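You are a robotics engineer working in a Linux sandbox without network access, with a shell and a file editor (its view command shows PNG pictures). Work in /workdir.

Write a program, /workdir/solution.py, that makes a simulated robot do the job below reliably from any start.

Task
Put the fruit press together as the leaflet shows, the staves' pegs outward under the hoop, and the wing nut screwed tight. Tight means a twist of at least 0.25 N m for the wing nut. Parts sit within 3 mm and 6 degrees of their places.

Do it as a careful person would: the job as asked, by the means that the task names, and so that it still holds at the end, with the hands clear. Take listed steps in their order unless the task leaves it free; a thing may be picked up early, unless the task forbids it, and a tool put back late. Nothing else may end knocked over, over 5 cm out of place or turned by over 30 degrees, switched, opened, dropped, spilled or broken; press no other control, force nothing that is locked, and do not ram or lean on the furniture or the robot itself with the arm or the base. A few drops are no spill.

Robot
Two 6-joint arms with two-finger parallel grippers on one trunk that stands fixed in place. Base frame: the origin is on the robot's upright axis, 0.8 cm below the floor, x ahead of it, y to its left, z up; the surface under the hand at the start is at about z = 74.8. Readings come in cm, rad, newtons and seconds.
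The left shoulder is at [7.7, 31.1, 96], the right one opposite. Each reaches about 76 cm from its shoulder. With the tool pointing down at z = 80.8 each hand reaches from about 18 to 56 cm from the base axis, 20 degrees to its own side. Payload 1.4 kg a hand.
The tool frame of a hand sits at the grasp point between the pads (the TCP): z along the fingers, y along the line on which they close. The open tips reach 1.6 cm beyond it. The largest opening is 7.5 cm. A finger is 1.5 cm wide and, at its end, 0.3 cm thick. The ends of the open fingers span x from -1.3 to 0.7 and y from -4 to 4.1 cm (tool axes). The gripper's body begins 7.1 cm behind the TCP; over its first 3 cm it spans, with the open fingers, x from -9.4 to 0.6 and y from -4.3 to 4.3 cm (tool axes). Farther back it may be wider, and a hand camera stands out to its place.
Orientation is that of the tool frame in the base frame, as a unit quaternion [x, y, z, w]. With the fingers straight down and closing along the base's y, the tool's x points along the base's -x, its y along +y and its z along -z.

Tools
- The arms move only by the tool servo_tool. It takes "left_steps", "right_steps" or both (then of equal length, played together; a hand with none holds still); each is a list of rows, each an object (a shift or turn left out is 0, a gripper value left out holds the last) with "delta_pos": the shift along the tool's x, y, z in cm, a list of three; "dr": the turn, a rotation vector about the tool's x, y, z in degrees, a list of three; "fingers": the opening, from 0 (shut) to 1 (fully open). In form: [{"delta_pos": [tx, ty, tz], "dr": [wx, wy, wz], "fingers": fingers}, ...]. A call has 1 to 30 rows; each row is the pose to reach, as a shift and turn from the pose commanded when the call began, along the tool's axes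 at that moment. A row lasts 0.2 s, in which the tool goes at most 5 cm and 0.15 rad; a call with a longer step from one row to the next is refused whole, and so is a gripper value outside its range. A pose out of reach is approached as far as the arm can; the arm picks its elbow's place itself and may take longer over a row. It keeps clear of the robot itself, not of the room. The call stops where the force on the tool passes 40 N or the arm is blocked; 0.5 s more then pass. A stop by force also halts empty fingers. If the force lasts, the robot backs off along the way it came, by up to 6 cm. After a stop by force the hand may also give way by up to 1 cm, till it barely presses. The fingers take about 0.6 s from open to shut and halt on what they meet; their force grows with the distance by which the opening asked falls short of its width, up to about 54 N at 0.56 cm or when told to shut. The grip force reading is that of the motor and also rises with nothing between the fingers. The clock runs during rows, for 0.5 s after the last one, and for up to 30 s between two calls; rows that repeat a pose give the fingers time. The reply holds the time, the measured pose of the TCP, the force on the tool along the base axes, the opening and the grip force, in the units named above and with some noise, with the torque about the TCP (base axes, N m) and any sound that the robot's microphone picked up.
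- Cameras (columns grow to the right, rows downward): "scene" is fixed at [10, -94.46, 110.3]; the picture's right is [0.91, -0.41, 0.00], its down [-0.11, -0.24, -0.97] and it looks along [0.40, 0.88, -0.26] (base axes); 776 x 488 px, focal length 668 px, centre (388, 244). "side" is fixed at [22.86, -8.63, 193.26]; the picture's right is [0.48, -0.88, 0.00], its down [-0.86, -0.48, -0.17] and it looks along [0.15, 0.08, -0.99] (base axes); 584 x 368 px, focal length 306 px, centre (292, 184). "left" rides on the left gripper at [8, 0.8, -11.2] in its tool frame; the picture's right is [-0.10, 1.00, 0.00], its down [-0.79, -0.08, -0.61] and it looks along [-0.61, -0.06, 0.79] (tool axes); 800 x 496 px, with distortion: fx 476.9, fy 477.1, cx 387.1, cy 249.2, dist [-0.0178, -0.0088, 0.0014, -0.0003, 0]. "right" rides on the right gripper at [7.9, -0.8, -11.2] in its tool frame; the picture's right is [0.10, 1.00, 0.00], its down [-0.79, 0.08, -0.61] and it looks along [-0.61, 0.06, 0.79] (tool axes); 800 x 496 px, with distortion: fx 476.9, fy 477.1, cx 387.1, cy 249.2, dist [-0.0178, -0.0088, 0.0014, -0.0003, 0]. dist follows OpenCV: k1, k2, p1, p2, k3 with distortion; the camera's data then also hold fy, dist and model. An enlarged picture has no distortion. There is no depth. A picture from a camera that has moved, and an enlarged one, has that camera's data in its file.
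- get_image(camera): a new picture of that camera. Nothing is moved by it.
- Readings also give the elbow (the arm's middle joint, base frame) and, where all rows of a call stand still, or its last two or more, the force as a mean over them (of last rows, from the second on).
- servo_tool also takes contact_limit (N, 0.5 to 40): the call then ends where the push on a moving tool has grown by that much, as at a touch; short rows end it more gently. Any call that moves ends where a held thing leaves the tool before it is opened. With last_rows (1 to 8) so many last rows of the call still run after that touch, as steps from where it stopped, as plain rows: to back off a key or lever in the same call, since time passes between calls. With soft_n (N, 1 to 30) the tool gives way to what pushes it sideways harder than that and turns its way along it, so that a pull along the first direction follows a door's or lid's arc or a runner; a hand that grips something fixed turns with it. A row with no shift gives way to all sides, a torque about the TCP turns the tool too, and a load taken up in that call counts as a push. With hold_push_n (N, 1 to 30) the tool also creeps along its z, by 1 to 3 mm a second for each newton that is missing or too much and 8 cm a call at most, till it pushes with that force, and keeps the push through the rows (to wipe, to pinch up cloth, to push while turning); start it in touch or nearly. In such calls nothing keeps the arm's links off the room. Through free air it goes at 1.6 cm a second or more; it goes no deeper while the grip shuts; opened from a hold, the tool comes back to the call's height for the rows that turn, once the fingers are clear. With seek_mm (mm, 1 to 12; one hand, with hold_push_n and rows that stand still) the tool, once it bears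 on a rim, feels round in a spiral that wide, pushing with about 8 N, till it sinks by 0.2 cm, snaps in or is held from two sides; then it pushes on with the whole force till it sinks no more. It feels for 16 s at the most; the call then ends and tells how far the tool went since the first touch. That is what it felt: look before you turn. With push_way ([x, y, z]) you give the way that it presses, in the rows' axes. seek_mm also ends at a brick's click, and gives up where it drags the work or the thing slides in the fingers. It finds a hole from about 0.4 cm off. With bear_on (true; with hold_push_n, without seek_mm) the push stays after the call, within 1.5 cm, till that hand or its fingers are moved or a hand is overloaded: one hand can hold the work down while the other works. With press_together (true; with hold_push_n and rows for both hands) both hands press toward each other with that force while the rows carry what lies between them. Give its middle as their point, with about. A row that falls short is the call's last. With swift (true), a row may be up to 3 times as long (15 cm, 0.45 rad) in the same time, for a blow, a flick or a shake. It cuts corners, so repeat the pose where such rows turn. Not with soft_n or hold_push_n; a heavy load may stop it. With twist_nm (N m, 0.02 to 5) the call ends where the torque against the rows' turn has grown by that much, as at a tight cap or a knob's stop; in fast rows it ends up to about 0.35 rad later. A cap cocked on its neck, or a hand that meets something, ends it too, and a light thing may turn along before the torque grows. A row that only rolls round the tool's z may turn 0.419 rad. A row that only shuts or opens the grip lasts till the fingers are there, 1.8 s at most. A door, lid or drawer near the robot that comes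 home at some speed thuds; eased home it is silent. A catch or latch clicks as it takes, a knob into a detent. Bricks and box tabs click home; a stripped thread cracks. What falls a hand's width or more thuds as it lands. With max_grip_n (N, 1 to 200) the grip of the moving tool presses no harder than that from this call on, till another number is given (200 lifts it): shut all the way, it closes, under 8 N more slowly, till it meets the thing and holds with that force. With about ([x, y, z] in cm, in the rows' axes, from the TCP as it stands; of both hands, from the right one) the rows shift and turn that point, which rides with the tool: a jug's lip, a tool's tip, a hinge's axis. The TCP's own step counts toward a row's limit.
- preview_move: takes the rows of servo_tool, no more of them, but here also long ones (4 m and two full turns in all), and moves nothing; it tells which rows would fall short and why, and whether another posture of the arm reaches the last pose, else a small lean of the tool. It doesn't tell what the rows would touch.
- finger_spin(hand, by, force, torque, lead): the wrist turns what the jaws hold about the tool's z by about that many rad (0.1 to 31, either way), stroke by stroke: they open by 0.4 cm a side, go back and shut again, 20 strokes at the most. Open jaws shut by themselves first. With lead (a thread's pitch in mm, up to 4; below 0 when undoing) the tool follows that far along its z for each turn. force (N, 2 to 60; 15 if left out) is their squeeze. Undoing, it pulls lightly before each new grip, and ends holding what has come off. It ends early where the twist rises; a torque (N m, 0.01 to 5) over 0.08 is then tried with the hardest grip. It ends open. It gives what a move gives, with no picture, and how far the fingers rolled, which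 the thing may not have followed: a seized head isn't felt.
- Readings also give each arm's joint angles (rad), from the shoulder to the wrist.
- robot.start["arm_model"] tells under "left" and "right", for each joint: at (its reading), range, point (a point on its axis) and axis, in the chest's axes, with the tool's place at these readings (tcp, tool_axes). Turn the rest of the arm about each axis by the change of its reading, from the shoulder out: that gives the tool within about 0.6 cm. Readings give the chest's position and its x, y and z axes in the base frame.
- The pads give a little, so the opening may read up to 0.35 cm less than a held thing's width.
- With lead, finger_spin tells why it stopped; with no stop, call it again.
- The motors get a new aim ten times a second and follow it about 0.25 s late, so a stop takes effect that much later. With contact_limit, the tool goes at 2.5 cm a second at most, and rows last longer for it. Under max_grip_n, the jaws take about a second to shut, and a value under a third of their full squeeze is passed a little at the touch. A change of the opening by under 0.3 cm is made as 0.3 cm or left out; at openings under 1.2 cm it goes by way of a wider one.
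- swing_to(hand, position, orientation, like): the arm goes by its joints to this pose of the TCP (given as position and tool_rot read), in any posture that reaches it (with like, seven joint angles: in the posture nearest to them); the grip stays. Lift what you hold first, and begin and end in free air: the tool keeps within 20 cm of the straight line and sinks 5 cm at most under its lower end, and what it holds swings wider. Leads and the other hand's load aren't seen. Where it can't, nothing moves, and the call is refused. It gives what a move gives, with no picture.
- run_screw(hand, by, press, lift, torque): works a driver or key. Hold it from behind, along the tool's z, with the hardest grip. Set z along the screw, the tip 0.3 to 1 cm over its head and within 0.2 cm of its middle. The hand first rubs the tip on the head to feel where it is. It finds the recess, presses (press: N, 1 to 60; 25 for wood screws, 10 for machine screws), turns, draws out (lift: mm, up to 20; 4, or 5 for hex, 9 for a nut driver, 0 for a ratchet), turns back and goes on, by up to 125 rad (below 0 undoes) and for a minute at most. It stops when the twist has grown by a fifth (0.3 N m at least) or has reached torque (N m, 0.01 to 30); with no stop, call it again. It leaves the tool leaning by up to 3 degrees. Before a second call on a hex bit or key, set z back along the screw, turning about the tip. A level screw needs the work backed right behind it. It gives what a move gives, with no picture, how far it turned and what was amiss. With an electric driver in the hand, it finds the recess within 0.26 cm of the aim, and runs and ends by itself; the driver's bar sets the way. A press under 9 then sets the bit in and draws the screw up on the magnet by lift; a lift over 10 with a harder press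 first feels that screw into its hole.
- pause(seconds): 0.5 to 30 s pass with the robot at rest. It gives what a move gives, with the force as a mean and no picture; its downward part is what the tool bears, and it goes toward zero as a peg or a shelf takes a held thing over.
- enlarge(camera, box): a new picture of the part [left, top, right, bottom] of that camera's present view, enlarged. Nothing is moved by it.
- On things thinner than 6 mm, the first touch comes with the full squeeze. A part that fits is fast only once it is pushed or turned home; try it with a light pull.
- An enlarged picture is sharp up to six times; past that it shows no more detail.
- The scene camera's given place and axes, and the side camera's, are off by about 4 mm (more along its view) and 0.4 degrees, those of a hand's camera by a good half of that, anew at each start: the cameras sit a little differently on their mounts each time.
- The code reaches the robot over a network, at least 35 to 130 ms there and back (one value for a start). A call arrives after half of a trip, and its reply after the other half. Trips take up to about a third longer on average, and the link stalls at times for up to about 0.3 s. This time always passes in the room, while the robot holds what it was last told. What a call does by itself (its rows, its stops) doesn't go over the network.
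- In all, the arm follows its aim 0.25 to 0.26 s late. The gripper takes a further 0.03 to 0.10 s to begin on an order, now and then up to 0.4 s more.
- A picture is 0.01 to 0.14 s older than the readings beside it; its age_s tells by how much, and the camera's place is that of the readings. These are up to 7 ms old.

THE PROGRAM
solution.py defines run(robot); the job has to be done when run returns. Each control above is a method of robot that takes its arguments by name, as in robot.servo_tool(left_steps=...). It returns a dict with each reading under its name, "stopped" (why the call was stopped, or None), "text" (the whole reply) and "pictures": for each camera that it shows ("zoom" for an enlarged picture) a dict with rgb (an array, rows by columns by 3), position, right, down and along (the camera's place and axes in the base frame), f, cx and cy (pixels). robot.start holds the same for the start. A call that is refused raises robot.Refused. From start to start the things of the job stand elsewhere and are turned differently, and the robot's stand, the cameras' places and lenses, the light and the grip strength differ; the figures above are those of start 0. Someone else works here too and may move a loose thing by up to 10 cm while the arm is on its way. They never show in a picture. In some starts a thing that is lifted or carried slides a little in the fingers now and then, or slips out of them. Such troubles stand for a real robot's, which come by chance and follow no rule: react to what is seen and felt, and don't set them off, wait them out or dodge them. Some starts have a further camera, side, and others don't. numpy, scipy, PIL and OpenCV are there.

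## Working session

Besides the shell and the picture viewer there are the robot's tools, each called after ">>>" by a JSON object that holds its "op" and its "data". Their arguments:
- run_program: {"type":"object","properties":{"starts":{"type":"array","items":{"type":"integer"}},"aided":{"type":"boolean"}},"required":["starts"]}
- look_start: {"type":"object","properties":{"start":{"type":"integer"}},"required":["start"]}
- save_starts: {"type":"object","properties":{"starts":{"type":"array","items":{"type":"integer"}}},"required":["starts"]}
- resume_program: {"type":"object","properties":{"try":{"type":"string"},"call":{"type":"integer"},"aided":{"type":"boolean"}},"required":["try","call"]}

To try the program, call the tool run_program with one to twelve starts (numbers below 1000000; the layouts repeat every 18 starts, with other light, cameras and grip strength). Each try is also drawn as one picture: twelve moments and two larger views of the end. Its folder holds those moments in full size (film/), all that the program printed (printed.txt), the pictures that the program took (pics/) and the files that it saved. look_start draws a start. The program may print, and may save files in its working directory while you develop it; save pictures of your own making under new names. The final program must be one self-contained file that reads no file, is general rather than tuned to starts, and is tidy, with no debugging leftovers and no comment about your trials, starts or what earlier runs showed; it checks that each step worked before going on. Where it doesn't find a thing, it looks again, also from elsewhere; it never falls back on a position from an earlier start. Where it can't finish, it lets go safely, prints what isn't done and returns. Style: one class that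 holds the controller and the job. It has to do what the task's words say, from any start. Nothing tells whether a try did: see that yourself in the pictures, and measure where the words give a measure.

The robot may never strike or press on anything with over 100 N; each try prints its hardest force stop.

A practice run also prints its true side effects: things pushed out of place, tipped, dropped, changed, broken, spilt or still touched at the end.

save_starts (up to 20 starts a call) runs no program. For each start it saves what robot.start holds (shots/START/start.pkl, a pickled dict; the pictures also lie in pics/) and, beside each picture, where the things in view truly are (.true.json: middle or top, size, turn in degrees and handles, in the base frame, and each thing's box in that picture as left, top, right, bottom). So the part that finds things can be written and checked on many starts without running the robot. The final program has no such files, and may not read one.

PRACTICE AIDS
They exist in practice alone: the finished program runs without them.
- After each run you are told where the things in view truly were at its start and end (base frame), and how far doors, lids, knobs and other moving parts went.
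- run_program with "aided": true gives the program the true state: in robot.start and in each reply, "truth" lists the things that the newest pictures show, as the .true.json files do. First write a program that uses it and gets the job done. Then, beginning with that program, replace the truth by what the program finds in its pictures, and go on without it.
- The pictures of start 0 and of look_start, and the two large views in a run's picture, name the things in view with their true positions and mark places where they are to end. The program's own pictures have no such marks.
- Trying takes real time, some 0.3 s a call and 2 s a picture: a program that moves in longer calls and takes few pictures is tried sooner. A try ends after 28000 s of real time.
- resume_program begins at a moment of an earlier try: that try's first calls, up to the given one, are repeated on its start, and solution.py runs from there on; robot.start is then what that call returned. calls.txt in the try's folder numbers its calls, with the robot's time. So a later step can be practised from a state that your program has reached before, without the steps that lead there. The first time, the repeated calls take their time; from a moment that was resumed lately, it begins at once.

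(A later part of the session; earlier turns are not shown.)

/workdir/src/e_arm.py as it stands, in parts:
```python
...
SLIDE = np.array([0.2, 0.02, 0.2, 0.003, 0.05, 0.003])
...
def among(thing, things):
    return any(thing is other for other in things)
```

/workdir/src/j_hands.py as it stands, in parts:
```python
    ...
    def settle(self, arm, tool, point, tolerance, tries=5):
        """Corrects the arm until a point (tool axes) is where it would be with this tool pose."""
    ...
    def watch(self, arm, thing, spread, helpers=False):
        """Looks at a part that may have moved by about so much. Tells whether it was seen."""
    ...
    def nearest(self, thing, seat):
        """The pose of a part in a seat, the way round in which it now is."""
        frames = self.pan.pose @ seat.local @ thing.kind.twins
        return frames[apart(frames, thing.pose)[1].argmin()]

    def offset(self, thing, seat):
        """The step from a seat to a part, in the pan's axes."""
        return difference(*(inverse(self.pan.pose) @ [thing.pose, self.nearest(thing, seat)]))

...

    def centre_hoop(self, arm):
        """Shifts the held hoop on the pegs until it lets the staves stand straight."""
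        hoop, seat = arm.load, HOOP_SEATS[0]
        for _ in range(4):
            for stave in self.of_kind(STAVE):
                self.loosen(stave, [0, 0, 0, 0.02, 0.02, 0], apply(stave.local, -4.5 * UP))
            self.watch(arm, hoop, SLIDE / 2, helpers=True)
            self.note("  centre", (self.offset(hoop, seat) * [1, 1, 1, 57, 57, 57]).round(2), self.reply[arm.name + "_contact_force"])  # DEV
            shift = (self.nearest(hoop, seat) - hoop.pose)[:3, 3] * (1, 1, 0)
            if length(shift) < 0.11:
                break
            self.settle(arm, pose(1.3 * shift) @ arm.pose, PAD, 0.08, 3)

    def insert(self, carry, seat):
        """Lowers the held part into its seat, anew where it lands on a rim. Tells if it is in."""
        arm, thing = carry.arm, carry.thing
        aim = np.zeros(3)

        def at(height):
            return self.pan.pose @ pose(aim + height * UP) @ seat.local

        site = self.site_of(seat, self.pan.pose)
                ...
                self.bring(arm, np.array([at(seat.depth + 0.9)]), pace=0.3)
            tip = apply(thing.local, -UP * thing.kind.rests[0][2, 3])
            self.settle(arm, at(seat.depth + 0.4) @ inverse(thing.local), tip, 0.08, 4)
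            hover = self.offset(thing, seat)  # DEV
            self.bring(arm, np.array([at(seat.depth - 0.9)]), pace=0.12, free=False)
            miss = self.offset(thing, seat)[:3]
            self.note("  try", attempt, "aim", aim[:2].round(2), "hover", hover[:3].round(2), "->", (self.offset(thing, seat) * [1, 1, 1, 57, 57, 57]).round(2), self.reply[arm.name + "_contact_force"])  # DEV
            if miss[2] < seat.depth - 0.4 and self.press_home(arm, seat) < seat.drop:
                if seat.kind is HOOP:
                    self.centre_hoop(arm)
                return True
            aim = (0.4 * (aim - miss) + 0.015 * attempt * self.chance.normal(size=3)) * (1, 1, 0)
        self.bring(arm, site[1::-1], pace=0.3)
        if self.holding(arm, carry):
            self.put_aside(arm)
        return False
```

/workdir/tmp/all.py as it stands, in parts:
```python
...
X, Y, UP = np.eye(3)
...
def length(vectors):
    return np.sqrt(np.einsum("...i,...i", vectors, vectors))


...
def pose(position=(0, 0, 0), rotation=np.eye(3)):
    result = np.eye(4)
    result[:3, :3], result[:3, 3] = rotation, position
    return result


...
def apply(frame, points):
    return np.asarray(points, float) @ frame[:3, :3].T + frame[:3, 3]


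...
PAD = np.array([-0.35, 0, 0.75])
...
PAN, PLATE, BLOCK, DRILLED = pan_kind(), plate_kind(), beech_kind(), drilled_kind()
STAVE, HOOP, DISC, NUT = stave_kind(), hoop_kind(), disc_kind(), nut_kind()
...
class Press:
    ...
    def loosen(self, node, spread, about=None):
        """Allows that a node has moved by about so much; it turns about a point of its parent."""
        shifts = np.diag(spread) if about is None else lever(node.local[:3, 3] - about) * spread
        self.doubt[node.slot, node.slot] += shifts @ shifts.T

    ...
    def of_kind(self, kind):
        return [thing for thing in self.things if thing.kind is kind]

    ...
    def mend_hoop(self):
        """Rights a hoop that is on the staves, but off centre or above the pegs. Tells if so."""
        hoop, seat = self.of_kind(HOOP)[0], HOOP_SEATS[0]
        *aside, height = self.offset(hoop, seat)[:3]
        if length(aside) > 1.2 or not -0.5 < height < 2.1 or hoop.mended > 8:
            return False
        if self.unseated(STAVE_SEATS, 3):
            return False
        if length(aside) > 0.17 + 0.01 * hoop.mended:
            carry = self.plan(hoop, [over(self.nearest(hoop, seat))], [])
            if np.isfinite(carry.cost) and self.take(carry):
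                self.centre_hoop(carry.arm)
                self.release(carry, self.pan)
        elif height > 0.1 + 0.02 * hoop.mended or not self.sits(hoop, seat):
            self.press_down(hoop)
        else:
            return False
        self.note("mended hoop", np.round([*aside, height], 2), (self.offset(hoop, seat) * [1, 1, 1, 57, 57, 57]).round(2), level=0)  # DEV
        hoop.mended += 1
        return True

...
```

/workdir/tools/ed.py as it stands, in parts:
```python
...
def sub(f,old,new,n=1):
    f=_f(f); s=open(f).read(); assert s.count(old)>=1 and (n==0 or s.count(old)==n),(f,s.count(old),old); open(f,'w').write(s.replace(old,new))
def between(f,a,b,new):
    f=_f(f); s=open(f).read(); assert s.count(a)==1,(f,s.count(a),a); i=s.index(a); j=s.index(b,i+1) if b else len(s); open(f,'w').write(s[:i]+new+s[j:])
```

```bash
cd /workdir; for s in 244 241 240; do echo == $s; awk '/CHECKPOINT before beech/,/CHECKPOINT before drilled/' runs/054_start$s/log.txt | cut -c1-190; done; cat exp/r4.py; cat res
```

```text
== 244
[238|146|148] CHECKPOINT before beech block 146
[238|146|148] plan beech block 10.2 [('r', [54.0, -15.0], 1, 2.2), ('r', [35.0, -31.0], 0, 2.2), ('r', [35.0, -31.0], 0, 2.2), ('r', [36.0, -4.0], 0, 2.2)]
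[238|146|148]    route 0.25 0.0 1.7 [1.7 3. ]
[247|148|148]    follow right [ -0.   3. -22.   1.  -0.   9.] [  6.  18. -14. -21. -16.  14.] [0.47 0.18 0.37]
[247|149|148]    fits [('pan', 0.29, 0.13), ('bee', 0.08, 0.61), ('dri', 0.21, 0.19), ('sta', 0.32, 0.28), ('rac', 0.48, 0.03)]
[247|149|149]   watch beech block [[0.81, 0.94]]
[250|150|149]    follow right [  0. -13.  -3.   6.   2.  -3.] [ -5.  17.  12. -21. -16. -14.] [0.18 0.04 0.7 ]
[250|150|149]    settle [0.19 0.04 0.73] 0.6
[252|151|149]    follow right [  2. -16.  18. -11.   2.  -2.] [ -5.  19.  13. -22. -16.  12.] [0.02 0.06 0.31]
[252|151|149]    settle [0.01 0.06 0.32] 0.5
[253|152|149]    follow right [-0. -4. -0.  2.  2.  1.] [ -6.  21. -12.  20. -16.  12.] [ 0.04 -0.04  0.22]
[253|152|149]    settle [ 0.04 -0.04  0.22] 0.2
[255|153|149]   gripped 2.11 2.2 57.2
[256|154|149]    follow right [ -1.  -1.  27. -16.   3.   2.] [ -4. -29. -12.  19. -16.  12.] [-0.26 -0.18 -0.57]
[256|155|149]    fits [('pan', 0.23, 0.14), ('dri', 0.2, 0.19), ('sta', 0.1, 0.24), ('rac', 0.23, 0.03), ('hoo', 0.15, 0.04)]
[256|155|150]   watch beech block [[0.79, 0.59]]
[256|155|150]   in hand [ 0.28 -0.03 -0.12  0.71  1.51  0.04]
[256|155|150]    route None 0.0 4.41 [4.4 4.9]
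[260|156|150]    follow right [ -2.  -3.  -7.  10.   1. -10.] [ -5. -29.  11. -20. -17.  11.] [ 0.08 -0.13  0.22]
[260|157|150]    fits [('pan', 0.8, 0.02)]
[260|157|151]   watch beech block [[0.87, 0.65]]
[260|157|151]   in hand [ 0.26 -0.04 -0.06  0.88 -0.49 -0.03]
[262|158|151]    follow right [ 1.  3.  8. -0.  1. -2.] [ -5.  22.  11. -20. -17.  12.] [-0.36  0.01 -0.16]
[264|159|151]    follow right [-2. -7. -0. 15. -1. -2.] [ -5.  22.  11. -20. -17.  12.] [-0.22 -0.02  0.24]
[269|162|151]    follow right [ 1.  5. -4.  4.  0.  1.] [ -5. -29. -12.  19.  -1. -13.] [ 0.01  0.02 -0.03]
[269|163|151]    fits [('pan', 0.82, 0.02)]
[269|163|152]   watch beech block [[0.85, 0.94]]
[269|163|152] plan beech block 6.0 [('r', [35.0, -31.0], 0, 2.2), ('r', [36.0, -4.0], 0, 2.2)]
[269|163|152]    route None 0.0 3.11 [3.1 3.2]
[271|164|152]    follow right [-1.  1.  4.  1. -1. -4.] [  6.  22. -11.  18.  18.  11.] [-0.19 -0.02 -0.1 ]
[271|165|152]    fits []
[271|165|153]   watch beech block [[0.86, 0.56]]
[274|166|153]    follow right [-4.  6. -9.  9.  1. -2.] [ -6.  22.  11. -20.  10.  -5.] [ 0.04 -0.15  0.01]
[274|166|153]    settle [ 0.   -0.16  0.  ] 0.4
[275|167|153]    follow right [ 2. -2. -1. -2. -1.  4.] [  6. -30.  13. -22.  -4.  12.] [0.12 0.08 0.05]
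[275|167|153]    settle [0.12 0.08 0.05] 0.3
[277|168|153]   gripped 2.09 2.2 57.1
[278|169|153]    follow right [  4.   4.   6. -10.   0.   4.] [  6. -30. -12.  18.  -1.  11.] [-0.04  0.13 -0.26]
[278|170|153]    fits [('lea', 0.48, 0.18)]
[278|170|154]   watch beech block [[0.83, 0.6]]
[278|170|154]   in hand [-0.25 -0.03  0.04  0.31 -0.46  0.  ]
[278|170|154]    route 0 0.0 1.76 [4.6 1.6]
[283|171|154]    follow right [ 9.  1. -5.  2. -1.  5.] [  5.  21.  13. -22. -17. -13.] [-0.22  0.36  0.08]
[283|172|154]    fits [('pan', 0.79, 0.24)]
[283|172|155]   watch beech block [[0.84, 0.71]]
[283|172|155]   in hand [-0.23 -0.02  0.01  0.46 -0.26  0.16]
[285|173|155]    follow right [ 1. 10.  9. -1.  3. -2.] [  6.  20.  14. -22. -16.  11.] [-0.21 -0.27 -0.54]
[285|176|155]    fits [('pan', 0.75, 0.29)]
[285|176|156]    fits [('pan', 0.85, 0.4)]
[285|176|157]    fits [('pan', 0.88, 0.34)]
[285|176|158]   watch beech block [[0.83, 0.69], [0.72, 0.25], [0.92, 0.55]]
[285|176|158]    settle [-0.19 -0.4  -0.4 ] 1.1
[288|177|158]    follow right [ 1.  3. -4.  0.  3.  1.] [  5. -30. -12. -22.  18.  12.] [ 0.06  0.06 -0.02]
[288|177|158]    settle [ 0.06  0.05 -0.01] 0.2
[290|178|158]    follow right [-3.  2. -1. -1. -1. -4.] [ -5. -30.  12. -22. -17. -11.] [ 0.11 -0.01 -0.05]
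[290|178|158]    settle [ 0.11 -0.01 -0.05] 0.1
[291|179|158]    follow right [ 1.  2. -2.  1.  1.  2.] [  5. -31.  13.   2.   1.  12.] [-0.02  0.04 -0.04]
[291|179|158]    settle [-0.03  0.03 -0.03] 0.1
[294|180|158]    follow right [-3. -6. -2.  3. -3. -2.] [ -4.  18.  13. -22. -17. -12.] [ 0.11 -0.    0.26]
[294|180|158]   try 0 aim [0. 0.] hover [ 0.02 -0.04  2.57] -> [-0.1  -0.01  1.55 -0.33  0.08 -0.11] [0.2, -0.3, 1.2]
[296|181|158]    follow right [  2. -11.   3.  -3.   1.   1.] [  5.  18.  13. -22.  18.  11.] [0.06 0.14 0.34]
[296|181|158]   down 0 [-0.08 -0.16 -0.02 -0.41  0.5   0.07] [0.0, -0.2, 2.2]
[300|184|158]    follow right [-2.  7.  6. -3.  1. -1.] [ -4. -31. -11.  18.   3.  -9.] [-0.02 -0.21 -0.41]
[300|187|158]    fits [('pan', 0.78, 0.32)]
[300|187|159]    fits [('pan', 0.85, 0.4)]
[300|187|160]    fits [('pan', 0.88, 0.35)]
[300|187|161]   watch beech block [[0.9, 0.6], [0.83, 0.34], [0.95, 0.44]]
[300|187|161]   LEFT beech block [-0.05 -0.21 -0.03 -0.55  0.13  0.24]
[300|187|161] plan beech block 10.3 [('r', [54.0, -6.0], 10, 2.2), ('r', [35.0, -31.0], 10, 2.2), ('r', [35.0, -31.0], 0, 2.2), ('r', [32.0, -4.0], 0, 2.2)]
[300|187|161]    route 0 0.0 0.74 [0.7 3.1]
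[305|188|161]    follow right [ 1. -4. -4.  4.  1. -6.] [ -4.  18.  13. -21. -17.  10.] [0.05 0.05 0.29]
[305|189|161]    fits [('sta', 0.34, 0.74), ('sta', 0.26, 0.52), ('hoo', 0.34, 0.14), ('pan', 0.21, 0.02)]
[305|189|162]   watch beech block [[0.82, 0.94]]
[308|190|162]    follow right [  4.  -5. -12.   8.  -1.  -1.] [  0.  19.  13. -22. -16.  11.] [0.13 0.33 0.54]
[308|190|162]    settle [0.17 0.34 0.58] 0.7
[309|191|162]    follow right [ 4. -5. 17. -7.  1.  1.] [ -4.  20.  15. -23.  -6.  12.] [-0.32  0.05 -0.16]
[309|191|162]    settle [-0.32  0.05 -0.16] 0.3
[311|192|162]    follow right [ 3. -7.  9. -8. -2. -2.] [ -5.  21. -12.  19. -17. -10.] [-0.03  0.17  0.12]
[311|192|162]    settle [-0.04  0.17  0.12] 0.4
[312|193|162]    follow right [  2.   7. -22.  16.   2.   1.] [ -5.  23. -14.  20.  11.  11.] [0.11 0.14 0.21]
[314|194|162]   gripped 2.11 2.2 56.9
[316|195|162]    follow right [ -3.   2.  19. -13.  -2.  -0.] [ -6. -32. -12.  18.   6.   7.] [-0.15 -0.2  -0.56]
[316|196|162]    fits [('hoo', 0.23, 0.31), ('sta', 0.12, 0.66), ('pan', 0.11, 0.01)]
[316|196|163]   watch beech block [[0.82, 0.65]]
[316|196|163]   in hand [-0.08 -0.06 -0.02  0.47  1.47  0.61]
[316|196|163]    route None 0.0 3.58 [4.3 4.9]
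[319|197|163]    follow right [  6.   2. -14.   7.  -1.  -2.] [ -6. -32.  13. -21.  18.  10.] [0.37 0.13 0.25]
[319|198|163]    fits [('pan', 0.76, 0.02)]
[319|198|164]   watch beech block [[0.81, 0.72]]
[319|198|164]   in hand [-0.09 -0.06 -0.03  0.6   1.66  0.56]
[321|199|164]    follow right [ 6.  7. -1.  4.  0. -2.] [ -6.  21.  13. -22.  18.  11.] [-0.17  0.13 -0.14]
[323|200|164]    follow right [  6. -10.  -6.  31.  -2.   2.] [ -6.  21.  13. -22. -10.  11.] [-0.28  0.18  0.32]
[327|203|164]    follow right [-0. -9.  3.  0.  2.  2.] [ -6. -32. -12.  18.  -2.  -3.] [-0.   -0.03  0.15]
[327|204|164]    fits [('pan', 0.78, 0.02)]
[327|204|165]   watch beech block [[0.88, 0.94]]
[327|204|165] plan beech block 6.0 [('r', [35.0, -30.0], 0, 2.2), ('r', [32.0, -4.0], 0, 2.2)]
[327|204|165]    route None 0.0 3.19 [3.3 3.2]
[330|205|165]    follow right [ -5.   2.   0.   3.  -2. -10.] [  5.  21. -12.  18.  18.  10.] [-0.11 -0.15 -0.05]
[330|206|165]    fits [('lea', 0.48, 0.1)]
[330|206|166]   watch beech block [[0.87, 0.55]]
[332|207|166]    follow right [-6.  3.  2.  1. -1. -4.] [ -6.  21.  13. -22. -16.  -7.] [-0.16 -0.16 -0.1 ]
[332|207|166]    settle [-0.2  -0.16 -0.11] 0.4
[334|208|166]    follow right [-3. -2.  1. -5.  1. -4.] [  5. -31. -12. -22.   4.  11.] [ 0.13 -0.11  0.04]
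[334|208|166]    settle [ 0.13 -0.11  0.04] 0.4
[336|209|166]    follow right [-3. -0.  3. -4. -1. -1.] [  6.   7. -13.  18.  -6.  12.] [-0.05 -0.06 -0.06]
[336|209|166]    settle [-0.05 -0.06 -0.06] 0.1
[337|210|166]   gripped 2.11 2.2 56.7
[339|211|166]    follow right [-0.  7. -2. -5.  0.  2.] [  6. -30. -13.  19.  -5.  12.] [ 0.1  -0.01 -0.19]
[339|212|166]    fits []
[339|212|167]   watch beech block [[0.8, 0.65]]
[339|212|167]   in hand [-0.16 -0.01  0.03  0.26 -0.1   0.32]
[339|212|167]    route 0 0.25 1.86 [4.7 1.6]
[344|213|167]    follow right [  5.   7. -14.   8.  -2.  -4.] [  6.  20.  13. -21. -17. -14.] [-0.03  0.27  0.08]
[344|214|167]    fits [('pan', 0.77, 0.19)]
[344|214|168]   watch beech block [[0.73, 0.73]]
[344|214|168]   in hand [-0.14 -0.   -0.07  0.4   2.6   0.37]
[346|215|168]    follow right [-1. -5. -4.  5.  2.  2.] [ -3.  19.  15. -23. -16. -11.] [0.1  0.   0.27]
[346|218|168]    fits [('pan', 0.8, 0.22)]
[346|218|169]    fits [('pan', 0.84, 0.37)]
[346|218|170]    fits [('pan', 0.89, 0.32)]
[346|218|171]   watch beech block [[0.86, 0.71], [0.72, 0.5], [0.89, 0.56]]
[346|218|171]    settle [0.03 0.16 0.41] 1.6
[348|219|171]    follow right [-1. -6.  4. -3. -1. -3.] [  6.  20. -13.  19.  18.  12.] [ 0.02 -0.02  0.1 ]
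[348|219|171]    settle [ 0.03 -0.01  0.1 ] 0.3
[350|220|171]    follow right [  8. -16.  -8.  15.  18.   5.] [  6.  21.  15. -24.  18.  13.] [0.06 0.09 0.8 ]
[350|220|171]   try 0 aim [0. 0.] hover [-0.03  0.02  2.7 ] -> [-0.11 -0.07  2.11  0.31  1.1   0.13] [0.6, 2.3, 6.6]
[350|223|171]    fits [('pan', 0.8, 0.24)]
[350|223|172]    fits [('pan', 0.83, 0.36)]
[350|223|173]    fits [('pan', 0.87, 0.32)]
[350|223|174]   watch beech block [[0.86, 0.7], [0.75, 0.42], [0.91, 0.57]]
[353|224|174]    follow right [ 1.  3.  4. -6.  1. -5.] [ -5. -30. -14.  19. -16. -13.] [-0.01 -0.01 -0.22]
[353|224|174]    settle [ 0.   -0.02  0.28] 0.4
[355|225|174]    follow right [ 2.  2. -5.  2. -0.  0.] [ -5.  21.  15. -24. -17.  13.] [-0.    0.12  0.04]
[355|225|174]    settle [-0.    0.12  0.04] 0.1
[357|226|174]    follow right [ 2.  0.  7. -7.  1. -1.] [ -5.  -6.  16. -24.  -9.  12.] [-0.1  -0.03 -0.18]
[357|226|174]    settle [-0.09 -0.05 -0.18] 0.2
[358|227|174]    follow right [ 0. -1.  8. -2. -1. -0.] [ -6. -14. -15.  20. -16.  13.] [-0.14 -0.15 -0.14]
[358|227|174]    settle [-0.16 -0.17 -0.13] 0.3
[359|228|174]    follow right [-0. -0. -6.  1.  2. -0.] [ -6.  -1. -17.  21.   2.  13.] [0.12 0.11 0.13]
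[362|229|174]    follow right [ 3. -5. -4.  4.  0.  3.] [  1.  21.  15. -23. -16.  13.] [-0.05  0.16  0.27]
[362|229|174]   try 1 aim [0.04 0.03] hover [-0.09 -0.08  2.72] -> [ 0.08 -0.14  1.56 -0.21  0.19  0.  ] [-0.9, -0.3, 2.6]
[364|230|174]    follow right [ -1. -13.   5.   7.  -1.  -3.] [ -6.  21.  15. -23. -16. -12.] [-0.06 -0.14  0.37]
[364|230|174]   down 0 [ 0.07  0.14  0.01 -0.08  0.01  0.08] [-0.4, 0.7, 2.5]
[369|233|174]    follow right [-4.  5. -3.  1. -1. -5.] [ -6. -31. -15.  21.  -2. -12.] [ 0.14 -0.04 -0.09]
[369|236|174]    fits [('pan', 0.79, 0.27)]
[369|236|175]    fits [('pan', 0.84, 0.38)]
[369|236|176]    fits [('pan', 0.87, 0.32)]
[369|236|177]   watch beech block [[0.94, 0.56], [0.85, 0.68], [0.92, 0.7]]
[369|236|177]   LEFT beech block [ 0.12  0.13 -0.03 -0.17  0.3   0.29]
[369|236|177] CHECKPOINT before drilled block 236
== 241
[276|161|155] CHECKPOINT before beech block 161
[276|161|155] plan beech block 5.9 [('r', [33.0, -38.0], 1, 2.2), ('r', [41.0, -6.0], 0, 2.2)]
[276|161|155]    route 0 0.0 1.81 [1.8 3. ]
[281|162|155]    follow right [ 2.  3.  3. -1. -1. -1.] [ -4.  20.  16. -17.  15.  12.] [-0.12  0.1  -0.14]
[281|163|155]    fits [('pan', 0.85, 0.01), ('sta', 0.39, 0.14)]
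[281|163|156]   watch beech block [[0.85, 0.56]]
[284|164|156]    follow right [ 5. -1. -1.  3. -1.  4.] [  7.  19.  16. -17.  15.  13.] [0.05 0.19 0.06]
[284|164|156]    settle [0.04 0.16 0.06] 0.0
[285|165|156]    follow right [ 2. -0.  1.  2.  1.  2.] [ -4.  19.  16. -17.  12. -12.] [-0.05  0.08  0.  ]
[285|165|156]    settle [-0.05  0.08  0.  ] 0.1
[286|166|156]   gripped 2.1 2.2 55.2
[288|167|156]    follow right [-1.  1. -5.  4. -2. -0.] [ -5. -34. -20.  18.  10. -12.] [ 0.07 -0.    0.07]
[288|168|156]    fits [('sta', 0.43, 0.15), ('pan', 0.82, 0.01)]
[288|168|157]   watch beech block [[0.83, 0.74]]
[288|168|157]   in hand [ 0.03 -0.05  0.04  0.56 -0.45 -0.28]
[288|168|157]    route 0 0.0 1.84 [4.8 1.7]
[292|169|157]    follow right [ 4. -3. -2.  1. -8. -1.] [  6.  19.  16. -18. -13. -12.] [-0.14  0.29  0.13]
[292|170|157]    fits [('pan', 0.8, 0.23), ('rac', 0.39, 0.03)]
[292|170|158]   watch beech block [[0.84, 0.73]]
[292|170|158]   in hand [ 0.08 -0.05 -0.04  0.76  0.19 -0.34]
[295|171|158]    follow right [-1. 13.  0.  5.  1. -2.] [  5.  20.  16. -18. -14.  12.] [-0.17 -0.2  -0.53]
[295|174|158]    fits [('pan', 0.79, 0.27)]
[295|174|159]    fits [('pan', 0.76, 0.37)]
[295|174|160]    fits [('pan', 0.86, 0.38)]
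[295|174|161]   watch beech block [[0.85, 0.72], [0.66, 0.35], [0.89, 0.56]]
[295|174|161]    settle [-0.17 -0.32 -0.43] 1.0
[297|175|161]    follow right [-3.  4.  1. -2.  2. -1.] [  5. -34. -20. -19.  16.  12.] [ 0.1  -0.15 -0.16]
[297|175|161]    settle [ 0.1  -0.17 -0.16] 0.2
[299|176|161]    follow right [-2.  4. -0. -0. -4.  2.] [  6. -35. -21.   9. -14.  13.] [-0.02 -0.03 -0.16]
[299|176|161]    settle [-0.05 -0.03 -0.16] 0.3
[300|177|161]    follow right [-2.  6. -7.  5.  0. -0.] [  6. -35. -19.  14.  15. -12.] [ 0.07 -0.08 -0.08]
[300|177|161]    settle [ 0.05 -0.1  -0.08] 0.3
[302|178|161]    follow right [-2.  6. -4. -1. -0.  0.] [  6. -37.  16. -19.   9.  -7.] [ 0.12 -0.01 -0.16]
[305|179|161]    follow right [-1. -4.  5. -8. -1.  1.] [  7.  18.  17. -18.  10.  -3.] [0.08 0.04 0.03]
[305|179|161]   try 0 aim [0. 0.] hover [ 0.11 -0.03  2.44] -> [ 0.09  0.04  1.33  0.28 -0.32 -0.11] [-1.3, -1.4, 1.2]
[307|180|161]    follow right [  0. -11.   4.  -7.   0.  -1.] [  7.  18.  17. -18.  15. -12.] [0.14 0.12 0.34]
[307|180|161]   down 0 [ 0.18  0.12 -0.02  0.43 -0.65  0.05] [1.6, -0.5, 1.6]
[311|183|161]    follow right [-5.  6. -6.  7. -1. -2.] [ -5. -38. -21.  18.   2. -12.] [ 0.06 -0.2  -0.12]
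[311|186|161]    fits [('pan', 0.83, 0.3)]
[311|186|162]    fits [('pan', 0.75, 0.37)]
[311|186|163]    fits [('pan', 0.86, 0.37)]
[311|186|164]   watch beech block [[0.91, 0.67], [0.78, 0.42], [0.9, 0.45]]
[311|186|164]   LEFT beech block [ 0.16  0.16 -0.03  0.35 -0.74 -0.09]
[311|186|164] plan beech block 10.1 [('r', [49.0, -51.0], 1, 2.2), ('r', [39.0, -29.0], 0, 2.2), ('r', [39.0, -29.0], 0, 2.2), ('r', [37.0, -7.0], 0, 2.2)]
[311|186|164]    route 0 0.0 0.84 [0.8 3.2]
[319|188|164]    follow right [ 4.  1. -5.  7.  4. -4.] [ -3. -39.  17. -18.  15.  12.] [0.01 0.12 0.11]
[319|189|164]    fits []
[319|189|165]   watch beech block [[0.7, 0.94]]
[322|190|165]    follow right [  4.  -3. -12.   7.  -0.  -1.] [ -0.  18.  17. -18. -13.  13.] [0.29 0.06 0.42]
[322|190|165]    settle [0.31 0.04 0.45] 0.6
[323|191|165]    follow right [ 4. -3. -5.  2.  2. -1.] [ -4.  19.  19. -20. -13.  13.] [0.21 0.07 0.26]
[323|191|165]    settle [0.21 0.07 0.26] 0.5
[325|192|165]    follow right [ 3. -5. -0. -3.  0. -1.] [ -4.  19.  20. -20. -14.  13.] [0.2  0.03 0.22]
[325|192|165]    settle [0.2  0.02 0.22] 0.5
< truncated lines 207-248 >
.... -12.  13.] [0.02 0.06 0.1 ]
[361|219|174]   try 0 aim [0. 0.] hover [ 0.03 -0.01  2.61] -> [ 0.03  0.06  1.4   0.11  0.07 -0.05] [0.5, 0.6, 1.9]
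[363|220|174]    follow right [ 3. -5. -4. 13.  2. -0.] [  5.  21.  18. -18.  14.  10.] [-0.13  0.01  0.32]
[363|220|174]   down 0 [-0.12  0.01 -0.02 -0.22  0.09  0.19] [1.0, 0.1, 3.3]
[368|223|174]    follow right [-3. -0.  1. -0. -0.  1.] [ -5. -38. -19.  15.   2. -11.] [ 0.07 -0.11 -0.  ]
[368|226|174]    fits [('pan', 0.8, 0.26)]
[368|226|175]    fits [('pan', 0.77, 0.34), ('dri', 0.5, 0.16)]
[368|226|176]    fits [('pan', 0.85, 0.35)]
[368|226|177]   watch beech block [[0.94, 0.57], [0.76, 0.74], [0.89, 0.71]]
[368|226|177]   LEFT beech block [-0.16  0.   -0.03  0.27 -0.49  0.25]
[368|226|177] CHECKPOINT before drilled block 226
== 240
[365|190|171] CHECKPOINT before beech block 190
[365|190|171] plan beech block 6.8 [('r', [32.0, -19.0], 1, 2.2), ('r', [36.0, 2.0], 0, 2.2)]
[365|190|171]    route 0 0.0 2.14 [2.1 5.1]
[370|191|171]    follow left [  5. -16.  -4. -16.   8.   8.] [ -6. -33.  12. -16. -13. -12.] [0.27 0.12 0.21]
[370|191|171]    route None 0.0 3.04 [4.3 3. ]
[374|192|171]    follow right [-2.  3.  3.  0. -2. -1.] [  6.  23. -17. -18.  15.  14.] [-0.15 -0.06 -0.14]
[374|193|171]    fits [('pan', 0.8, 0.02)]
[374|193|172]   watch beech block [[0.89, 0.54]]
[377|194|172]    follow right [-2. -0.  5. -1. -2.  1.] [  7.  23.  13. -18.  16.  14.] [-0.12 -0.06 -0.05]
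[377|194|172]    settle [-0.12 -0.05 -0.05] 0.3
[378|195|172]   gripped 2.11 2.2 58.1
[380|196|172]    follow right [-0.  6.  4. -2.  2.  2.] [  3. -21. -17.  20.  16.   7.] [-0.17 -0.08 -0.25]
[380|197|172]    fits [('pan', 0.81, 0.01)]
[380|197|173]   watch beech block [[0.85, 0.71]]
[380|197|173]   in hand [-0.04  0.    0.03 -0.24 -0.54  0.12]
[380|197|173]    route 0 0.0 1.6 [4.6 1.6]
[385|198|173]    follow right [  4. -26.  40. -22.   1.  -4.] [  6.  24.  12. -18.  16. -12.] [-0.19  0.02  0.21]
[385|199|173]    fits [('pan', 0.76, 0.23)]
[385|199|174]   watch beech block [[0.79, 0.68]]
[385|199|174]   in hand [-0.05  0.   -0.15 -0.31  1.38  0.21]
[388|200|174]    follow right [ 0.  9.  6. 12.  3.  2.] [  7.  19.  10. -16. -13.  14.] [-0.31 -0.45 -0.48]
[388|203|174]    fits [('pan', 0.74, 0.28), ('sta', 0.44, 0.31)]
[388|203|175]    fits [('pan', 0.88, 0.37)]
[388|203|176]    fits [('pan', 0.83, 0.2)]
[388|203|177]   watch beech block [[0.81, 0.72], [0.67, 0.46], [0.82, 0.52]]
[388|203|177]    settle [-0.27 -0.61 -0.42] 1.2
[391|204|177]    follow right [-1.  2. 19.  5.  4. -3.] [  7.  26. -17.  20. -13.  13.] [-0.28 -0.58 -0.45]
[391|204|177]    settle [-0.34 -0.67 -0.4 ] 1.5
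[392|205|177]    follow right [ 0.  3. -6.  2. -1.  3.] [  7.  -0. -19. -18. -14.  14.] [ 0.02  0.08 -0.  ]
[392|205|177]    settle [ 0.    0.08 -0.  ] 0.1
[394|206|177]    follow right [-2.  2. -1. -4. -0. -5.] [  0. -21.   9. -18.  -3. -12.] [ 0.14  0.03 -0.07]
[394|206|177]    settle [ 0.14  0.04 -0.07] 0.2
[396|207|177]    follow right [ 0. -2.  5. -0.  1.  1.] [  7. -21.   9.  19.   4.  14.] [-0.06 -0.09 -0.02]
[399|208|177]    follow right [  5.  -7. -20.  29.   7.   1.] [  7.  25.   8. -18.  -7.   3.] [-0.12  0.01  0.84]
[399|208|177]   try 0 aim [0. 0.] hover [-0.07 -0.11  2.59] -> [-0.12 -0.01  2.15 -0.32 -0.26  0.19] [0.6, 1.0, 6.5]
[399|211|177]    fits [('pan', 0.78, 0.26)]
[399|211|178]    fits [('pan', 0.88, 0.37)]
[399|211|179]    fits [('pan', 0.84, 0.2)]
[399|211|180]   watch beech block [[0.81, 0.72], [0.69, 0.44], [0.85, 0.48]]
[401|212|180]    follow right [-1.  3. -1.  4.  1. -1.] [ -7.  25. -18.  19. -14. -11.] [-0.01 -0.13 -0.09]
[401|212|180]    settle [-0.03 -0.15  0.42] 0.4
[403|213|180]    follow right [  4.   1. -18.  11.  -1.   4.] [  7.   8.   8. -18. -14.  12.] [-0.06  0.29  0.4 ]
[403|213|180]    settle [-0.06  0.31  0.39] 0.3
[405|214|180]    follow right [-1. -2.  1. -3.  2. -0.] [ -7.  -4.  10. -20.   8. -11.] [ 0.12 -0.02  0.06]
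[405|214|180]    settle [ 0.12 -0.02  0.06] 0.2
[406|215|180]    follow right [ 5.  1. -3.  4. -1.  1.] [  6.  25.  -8.  19. -14.  -4.] [-0.18  0.13  0.03]
[406|215|180]    settle [-0.19  0.12  0.03] 0.2
[408|216|180]    follow right [-1. -1.  1. -2. -0. -0.] [ -7.   7.  10. -19.  -5. -10.] [ 0.07 -0.01  0.03]
[410|217|180]    follow right [ 4. -8. -0. -3. -1.  1.] [  5.  24.   9. -19.  -4.   1.] [-0.06  0.25  0.33]
[410|217|180]   try 1 aim [0.05 0.01] hover [ 0.11 -0.01  2.63] -> [-0.02  0.27  1.61  0.51 -0.28  0.21] [0.0, 0.0, 2.0]
[412|218|180]    follow right [-2. -7. -5.  7.  2. -0.] [ -7.  24.   9. -19.  11.  10.] [ 0.13 -0.04  0.42]
[412|218|180]   down 0 [ 0.13 -0.03  0.07  0.13 -0.22 -0.1 ] [-1.2, -0.2, 2.9]
[417|221|180]    follow right [-2. 18. -2.  6.  1.  1.] [ -7. -21. -18.  18.   2.  -7.] [-0.07 -0.27 -0.7 ]
[417|224|180]    fits [('pan', 0.77, 0.29)]
[417|224|181]    fits [('pan', 0.88, 0.36)]
[417|224|182]    fits [('pan', 0.81, 0.2)]
[417|224|183]   watch beech block [[0.84, 0.66], [0.72, 0.37], [0.86, 0.37]]
[417|224|183]   LEFT beech block [-0.11  0.15 -0.02 -0.69  0.63  0.11]
[417|224|183] plan beech block 6.9 [('r', [51.0, -18.0], 0, 2.2), ('r', [32.0, 3.0], 0, 2.2)]
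[417|224|183] swing right
[419|225|183]    route 0 0.0 0.69 [0.7 3.2]
[425|227|183]    follow right [-3. -6. 16. -6.  2. -3.] [ -6.  24.   9. -19.  16.  12.] [-0.15 -0.2  -0.12]
[425|228|183]    fits []
[425|228|184]   watch beech block [[0.9, 0.5]]
[428|229|184]    follow right [ 5. -7.  1. -2.  1. -1.] [  5.  24.   7. -17. -14.  13.] [0.09 0.22 0.29]
[428|229|184]    settle [0.09 0.19 0.28] 0.5
[429|230|184]    follow right [-1. -7.  7. -3.  1.  3.] [ -6.  26.  -3.  15. -14.  14.] [ 0.03 -0.07  0.18]
[429|230|184]    settle [ 0.02 -0.07  0.18] 0.3
[431|231|184]   gripped 2.11 2.2 57.8
[433|232|184]    follow right [ 1. 15.  4. -6.  1.  2.] [ -4. -23. -17.  17. -12.  11.] [-0.17 -0.02 -0.83]
[433|233|184]    fits []
[433|233|185]   watch beech block [[0.8, 0.63]]
[433|233|185]   in hand [ 0.07 -0.02  0.02 -0.04  0.13 -0.03]
[433|233|185]    route 0.25 0.18 2.43 [4.  1.7]
[441|235|185]    follow right [ 2.  5. -4.  1. -4. -1.] [ -5.  27.   7. -17. -14.  13.] [-0.11  0.13 -0.11]
[441|236|185]    fits [('pan', 0.76, 0.19)]
[441|236|186]   watch beech block [[0.75, 0.59]]
[441|236|186]   in hand [ 0.12 -0.01 -0.11  0.09  3.44 -0.05]
[444|237|186]    follow right [-1.  4. -2. -4.  3.  1.] [ -4.  26.   8. -17. -13.  -8.] [ 0.15  0.02 -0.14]
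[444|240|186]    fits [('pan', 0.77, 0.21)]
[444|240|187]    fits [('pan', 0.88, 0.32), ('win', 0.4, 0.1)]
[444|240|188]    fits [('pan', 0.83, 0.2)]
[444|240|189]   watch beech block [[0.82, 0.59], [0.75, 0.53], [0.83, 0.19]]
[444|240|189]    settle [ 0.14  0.08 -0.04] 1.4
[446|241|189]    follow right [-3. -4.  6. -5. -3.  3.] [  4.  25. -17.  17.  15.  13.] [ 0.05 -0.07  0.01]
[446|241|189]    settle [ 0.03 -0.06 -0.  ] 0.4
[449|242|189]    follow right [  3.  -7. -21.  29.  11.   1.] [  5.  26.   8. -16.  16. -10.] [ 0.04 -0.02  0.86]
[449|242|189]   try 0 aim [0. 0.] hover [ 0.04 -0.06  2.6 ] -> [ 0.05 -0.04  2.17 -0.35 -0.52  0.06] [1.7, 2.8, 7.2]
[449|245|189]    fits [('pan', 0.72, 0.22)]
[449|245|190]    fits [('pan', 0.89, 0.32), ('win', 0.36, 0.06)]
[449|245|191]    fits [('pan', 0.82, 0.2)]
[449|245|192]   watch beech block [[0.79, 0.61], [0.8, 0.54], [0.85, 0.2]]
[451|246|192]    follow right [-4. -2.  2. -1.  0. -0.] [ -5.  26. -18.  17. -13. -10.] [ 0.14 -0.14  0.04]
[451|246|192]    settle [ 0.13 -0.14  0.54] 0.2
[453|247|192]    follow right [ 1. -2. -5.  0.  2.  0.] [  5.  27.   8. -16. -13.  -3.] [0.08 0.13 0.19]
[453|247|192]    settle [0.1  0.14 0.18] 0.4
[454|248|192]    follow right [-4.  1. -3. -0.  1. -0.] [ -5.  27.   9. -16. -13.  -8.] [ 0.2  -0.04  0.05]
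[454|248|192]    settle [ 0.19 -0.04  0.05] 0.3
[456|249|192]    follow right [ 0.  1. -3. -1.  1. -0.] [  5.  18.  10. -13. -14.  -7.] [0.06 0.07 0.04]
[456|249|192]    settle [0.06 0.07 0.03] 0.1
[457|250|192]    follow right [-0. -0. -2. -0.  1. -0.] [  2.   7.  11.  -5. -14.  -4.] [0.06 0.05 0.06]
[460|251|192]    follow right [  1.  -9. -18.  26.   2.   0.] [  5.  27.  11. -16. -14.   9.] [-0.02 -0.    0.83]
[460|251|192]   try 1 aim [-0.02  0.02] hover [0.03 0.07 2.65] -> [-0.04  0.    2.13 -0.06 -0.13  0.02] [0.3, 1.3, 4.3]
[460|254|192]    fits [('pan', 0.74, 0.22)]
[460|254|193]    fits [('pan', 0.89, 0.32), ('win', 0.25, 0.05)]
[460|254|194]    fits [('pan', 0.81, 0.2)]
[460|254|195]   watch beech block [[0.81, 0.61], [0.79, 0.55], [0.81, 0.19]]
[463|255|195]    follow right [-4.  3. -1.  2.  4.  1.] [ -6. -23. -19.  18. -14. -10.] [ 0.17 -0.2  -0.11]
[463|255|195]    settle [ 0.15 -0.22  0.4 ] 0.5
[464|256|195]    follow right [ 0. -2. -1.  2.  5.  3.] [  5. -20.  11. -16. -15. -11.] [ 0.05 -0.03  0.14]
[464|256|195]    settle [ 0.06 -0.04  0.14] 0.3
[466|257|195]    follow right [-2.  0.  8. -2.  2.  2.] [ -1.  18.  11. -17. -16. -11.] [-0.02 -0.18 -0.18]
[466|257|195]    settle [-0.05 -0.21 -0.17] 0.4
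[468|258|195]    follow right [-1. -1. -5.  2. -5. -2.] [  5.  12. -19.  17. -16. -12.] [0.02 0.11 0.15]
[468|258|195]    settle [0.01 0.12 0.14] 0.3
[469|259|195]    follow right [ 1.  3. -7.  1.  1.  0.] [  5.  27.  10. -16.  16.  13.] [0.07 0.12 0.02]
[471|260|195]    follow right [ -1.   6. -11.  10.  -0.   3.] [  1.  26.  11. -16.  -3.  13.] [ 0.02 -0.    0.  ]
[471|260|195]   try 2 aim [0.01 0.01] hover [0.07 0.13 2.62] -> [ 0.    0.    1.31 -0.25  0.18 -0.2 ] [-0.6, 0.4, 2.5]
[474|261|195]    follow right [ 1. -6. -5. 15.  1.  0.] [  5.  26.  11. -16.   6. -11.] [-0.11 -0.12  0.39]
[474|261|195]   down 0 [-0.11 -0.14  0.04 -0.31  0.09  0.05] [-0.2, 0.0, 3.9]
[479|264|195]    follow right [-3. 13. -1. -0.  1. -0.] [ -5. -24. -18.  17.   3. -11.] [ 0.08 -0.17 -0.52]
[479|267|195]    fits [('pan', 0.73, 0.26)]
[479|267|196]    fits [('pan', 0.88, 0.32)]
[479|267|197]    fits [('pan', 0.83, 0.21)]
[479|267|198]   watch beech block [[0.93, 0.56], [0.83, 0.67], [0.86, 0.19]]
[479|267|198]   LEFT beech block [-0.17 -0.17 -0.02 -0.26 -0.39  0.02]
[479|267|198] plan beech block 8.0 [('l', [32.0, 3.0], 0, 2.2), ('l', [32.0, 3.0], 0, 2.2)]
[479|267|198]    route 0 0.0 0.4 [0.4 4.5]
[486|269|198]    follow right [  6.  -9.  -5. -11.   8.   5.] [ -4. -25.   8. -14. -15.  12.] [-0.01  0.05 -0.11]
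[486|269|198]    route 0 0.01 0.9 [5.1 0.7]
[490|270|198]    follow left [ 3.  2. -1.  3. -8. -1.] [  2.  27.  12. -17.  12.  10.] [-0.23 -0.11 -0.07]
[490|271|198]    fits [('pan', 0.73, 0.27)]
[490|271|199]   watch beech block [[0.82, 0.52]]
[493|272|199]    follow left [ 6. -3.  1. -1.  1.  2.] [ -1.  27.  12. -17.  14.  -4.] [-0.13 -0.16  0.1 ]
[493|272|199]    settle [-0.12 -0.15  0.1 ] 0.3
[494|273|199]    follow left [-0.  4. -2.  3. -3.  1.] [ -6.  27.   3.   1. -13. -12.] [-0.05  0.01 -0.1 ]
[494|273|199]    settle [-0.06  0.01 -0.1 ] 0.3
[496|274|199]   gripped 2.11 2.2 58.0
[498|275|199]    follow left [-1.  5. -5.  2. -0. -6.] [ -6. -33. -21.  20. -10. -12.] [ 0.08 -0.03 -0.06]
[498|276|199]    fits [('pan', 0.71, 0.22), ('dri', 0.21, 0.17)]
[498|276|200]   watch beech block [[0.73, 0.71]]
[498|276|200]   in hand [ 0.02  0.05 -0.01 -0.79  0.95  0.49]
[498|276|200]    route None 0.0 0.31 [0.3 1.6]
[500|277|200]    follow left [-6.  4. -4.  2.  2. -4.] [  1. -33.  12. -16. -13.  11.] [ 0.25  0.13 -0.06]
[500|278|200]    fits [('pan', 0.69, 0.2), ('dri', 0.25, 0.17)]
[500|278|201]   watch beech block [[0.78, 0.7]]
[500|278|201]   in hand [ 0.01  0.05 -0.   -0.78  0.93  0.43]
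[503|279|201]    follow left [-0. -3. -0.  2.  2.  1.] [ -5.  27.  12. -17. -13. -12.] [0.02 0.03 0.13]
[503|282|201]    fits [('pan', 0.69, 0.24), ('dri', 0.19, 0.06)]
[503|282|202]    fits [('pan', 0.87, 0.36), ('rac', 0.43, 0.06)]
[503|282|203]    fits [('pan', 0.84, 0.11)]
[503|282|204]   watch beech block [[0.76, 0.71], [0.78, 0.42]]
[503|282|204]    settle [-0.13 -0.16  0.41] 0.9
[505|283|204]    follow left [ 2. -4.  2. -0. -2. -2.] [  3.  27.  12. -17.  14.  11.] [-0.09 -0.06  0.11]
[505|283|204]    settle [-0.08 -0.06  0.1 ] 0.3
[507|284|204]    follow left [ -3.   5. -10.   3.   2.  -2.] [ -6.  28. -21. -16.  14.  12.] [ 0.23 -0.05  0.04]
[507|284|204]    settle [ 0.24 -0.04  0.04] 0.2
[508|285|204]    follow left [-0.  0. -1.  0. -4.  1.] [  2. -33.  12. -17. -13.  12.] [-0.05 -0.05 -0.  ]
[508|285|204]    settle [-0.06 -0.06 -0.01] 0.2
[510|286|204]    follow left [ 0.  1. -1.  0.  2.  0.] [  2. -33.  12. -17.  14.  -8.] [ 0.02 -0.01  0.  ]
[513|287|204]    follow left [-0. -5.  2. -2. -4. -2.] [  0.  27.  12. -17. -12.  -8.] [-0.02 -0.06  0.12]
[513|287|204]   try 0 aim [0. 0.] hover [0.02 0.01 2.6 ] -> [-0.01 -0.06  1.4  -0.32 -0.01 -0.09] [-0.4, -0.3, 3.2]
[515|288|204]    follow left [ 1. -6. -5. 14.  2.  2.] [  2.  27.  12. -17.  13.  12.] [-0.08  0.07  0.35]
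[515|288|204]   down 0 [-0.09  0.08  0.    0.23  0.08  0.06] [0.1, 0.5, 3.2]
[520|291|204]    follow left [-2. -1.  6. -4.  2. -0.] [ -5. -33. -19.  20.   2. -12.] [ 0.04  0.12 -0.07]
[520|294|204]    fits [('pan', 0.72, 0.28)]
[520|294|205]    fits [('pan', 0.87, 0.37), ('sta', 0.44, 0.13)]
[520|294|206]    fits [('pan', 0.85, 0.11)]
[520|294|207]   watch beech block [[0.88, 0.56], [0.93, 0.64]]
[520|294|207]   LEFT beech block [-0.06  0.17  0.    1.27 -0.02  0.36]
[520|294|207] LOOK FOR drilled block [ 47. -42.   1.] 2
[520|294|207]    route 0 0.08 0.37 [0.4 5.1]
[524|295|207]    follow left [ 4. -9. -9.  5.  9.  1.] [ -5. -33.  12.  21. -12. -12.] [-0.01  0.06  0.27]
[524|295|207]    route None 0.0 4.5 [4.5 5.1]
[527|296|207]    follow right [-2.  5.  1.  5. -1. -3.] [  4.  26. -18. -16.  15.  12.] [-0.15 -0.01 -0.16]
[527|297|207]    fits []
[527|297|208]    route None 0.0 5.07 [5.1 5.1]
[532|298|208]    follow right [-4.  6. -6.  7. -1.  4.] [  4.  26. -17.  16.  16. -11.] [-0.1  -0.12 -0.07]
[532|299|208]    fits [('pan', 0.84, 0.17)]
[532|299|209]    route None 0.0 5.08 [5.1 5.1]
[535|300|209]    follow right [-1.  0. -2.  2.  3.  3.] [  5. -25.  11. -16.  15. -12.] [-0.03 -0.09  0.04]
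[535|301|209]    fits []
[535|302|210]    fits [('pan', 0.79, 0.08)]
[535|303|211]    fits []
[535|303|212] CHECKPOINT look 303
[535|303|212]   guess drilled block [ 47.2 -42.2   1.9] -33 [0. 0. 1.] 0.84 1.08 0.02
[535|303|212]    fits [('pan', 0.79, 0.08)]
[535|303|213]    fits []
[532|303|214]    fits [('pan', 0.83, 0.18)]
[527|303|215]    fits []
[535|303|216]   found [ 47.2 -42.2   1.8] [0. 0. 1.] [0.84 1.08]
[535|303|216] CHECKPOINT before drilled block 303
def resumed(P):
    P.survey=lambda:None; P.draw_pan_near=lambda:delattr(P,'draw_pan_near')
    stop=open('/workdir/tmp/until.txt').read().strip(); keep=P.keep
    def k(name,*a):
        keep(name,*a)
        if name=='before '+stop: raise TimeoutError('until')
    P.keep=k
    try: P.work()
    except TimeoutError as e: print('reached',e)
#!/bin/bash
# res folder n [exp]  |  res  (normal)
if [ -z "$1" ]; then : > /workdir/tmp/resume.txt; /workdir/build; else echo "RESUME $1 $2" > /workdir/tmp/resume.txt; /workdir/build ${3:-exp/r1.py}; fi
```

```bash
cd /workdir; sed -n 205,235p src/e_arm.py; cat > tmp/e.py <<'EOF'
from ed import *
between('j','    def centre_hoop(self, arm):','    def insert(self, carry, seat):','''    def centre(self, arm, seat):
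        """Shifts a held part to the middle of a loose seat. The hoop tilts the staves with it."""
        part, staves = arm.load, [*filter(self.in_pan, self.of_kind(STAVE))]
        for _ in range(4):
            for stave in staves:
                self.loosen(stave, [0, 0, 0, 0.02, 0.02, 0], apply(stave.local, -4.5 * UP))
            self.watch(arm, part, SLIDE / 2, helpers=True)
            self.note("  centre", (self.offset(part, seat) * [1, 1, 1, 57, 57, 57]).round(2), self.reply[arm.name + "_contact_force"])  # DEV
            shift = (self.nearest(part, seat) - part.pose)[:3, 3] * (1, 1, 0)
            if length(shift) < 0.11:
                break
            self.settle(arm, pose((1.3 if staves else 1) * shift) @ arm.pose, PAD, 0.08, 3)

''')
sub('j','''                if seat.kind is HOOP:
                    self.centre_hoop(arm)
''','''                if among(seat.kind, (BLOCK, HOOP)):
                    self.centre(arm, seat)
''')
sub('k','self.centre_hoop(carry.arm)','self.centre(carry.arm, seat)')
EOF
./py tmp/e.py; cat tools/ed.py | head -30; grep -n "def centre" -A16 src/j_hands.py | cut -c1-130; echo "drilled block" > tmp/until.txt; ./res 054_start244 146 exp/r4.py
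```

```text
CARRY_COST = 4
SHIFT = np.array([0.3, 0.3, 0.03, 0.005, 0.005, 0.05])
SLIDE = np.array([0.2, 0.02, 0.2, 0.003, 0.05, 0.003])
DROP = np.array([0.15, 0.15, 0.2, 0.03, 0.03, 0.03])


def seats_for(kind, frames, depth, entry=(0, 0, 0), drop=0.55):
    """Places in the pan. A part comes from entry's side, sinks by depth and may end by a drop."""
    return [SimpleNamespace(kind=kind, local=frame, depth=depth, entry=entry, drop=drop)
            for frame in frames]


def round_spindle(count, position):
    return [turn(angle) @ pose(position) for angle in circle(count)]


STAVE_SEATS = seats_for(STAVE, round_spindle(8, (0, -5.84, 8)), 1.4, (0, -2.5, 1))
HOOP_SEATS = seats_for(HOOP, [pose(10.88 * UP)], 2.9, drop=1.9)
LEAFLET_STEPS = [
    seats_for(PLATE, round_spindle(2, PLATE_MIDDLE + FLOOR * UP), 1.4, (0, 2.5, 1)),
    seats_for(BLOCK, round_spindle(2, (1.9, 0, 6.4)), 2.2, (2, 0, 1)),
    seats_for(DRILLED, [pose(10.2 * UP)], 6.6),
    STAVE_SEATS,
    HOOP_SEATS,
    seats_for(DISC, round_spindle(12, 12.6 * UP), 3.0)]
NUT_SEATS = seats_for(NUT, round_spindle(12, 15.75 * UP), 0.75, drop=0.3)
NUT_HOME, FIRST_STROKE, NUT_TWIST = 14.7, 0.8, 0.6


def over(frame, entry=(0, 0, 0), height=HOVER):
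    """A site: the way down to a pose, which may be entered from beside (in the part's axes)."""
"""tiny edit helper: sub(file, old, new), between(file, start, end, new)"""
import glob
def _f(f): return glob.glob(f'/workdir/src/{f}*.py')[0] if len(f)<3 else f
def sub(f,old,new,n=1):
    f=_f(f); s=open(f).read(); assert s.count(old)>=1 and (n==0 or s.count(old)==n),(f,s.count(old),old); open(f,'w').write(s.replace(old,new))
def between(f,a,b,new):
    f=_f(f); s=open(f).read(); assert s.count(a)==1,(f,s.count(a),a); i=s.index(a); j=s.index(b,i+1) if b else len(s); open(f,'w').write(s[:i]+new+s[j:])
299:    def centre(self, arm, seat):
300-        """Shifts a held part to the middle of a loose seat. The hoop tilts the staves with it."""
301-        part, staves = arm.load, [*filter(self.in_pan, self.of_kind(STAVE))]
302-        for _ in range(4):
303-            for stave in staves:
304-                self.loosen(stave, [0, 0, 0, 0.02, 0.02, 0], apply(stave.local, -4.5 * UP))
305-            self.watch(arm, part, SLIDE / 2, helpers=True)
306-            self.note("  centre", (self.offset(part, seat) * [1, 1, 1, 57, 57, 57]).round(2), self.reply[arm.name + "_contact_
307-            shift = (self.nearest(part, seat) - part.pose)[:3, 3] * (1, 1, 0)
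308-            if length(shift) < 0.11:
309-                break
310-            self.settle(arm, pose((1.3 if staves else 1) * shift) @ arm.pose, PAD, 0.08, 3)
311-
312-    def insert(self, carry, seat):
313-        """Lowers the held part into its seat, anew where it lands on a rim. Tells if it is in."""
314-        arm, thing = carry.arm, carry.thing
315-        aim = np.zeros(3)
2672 lines
```

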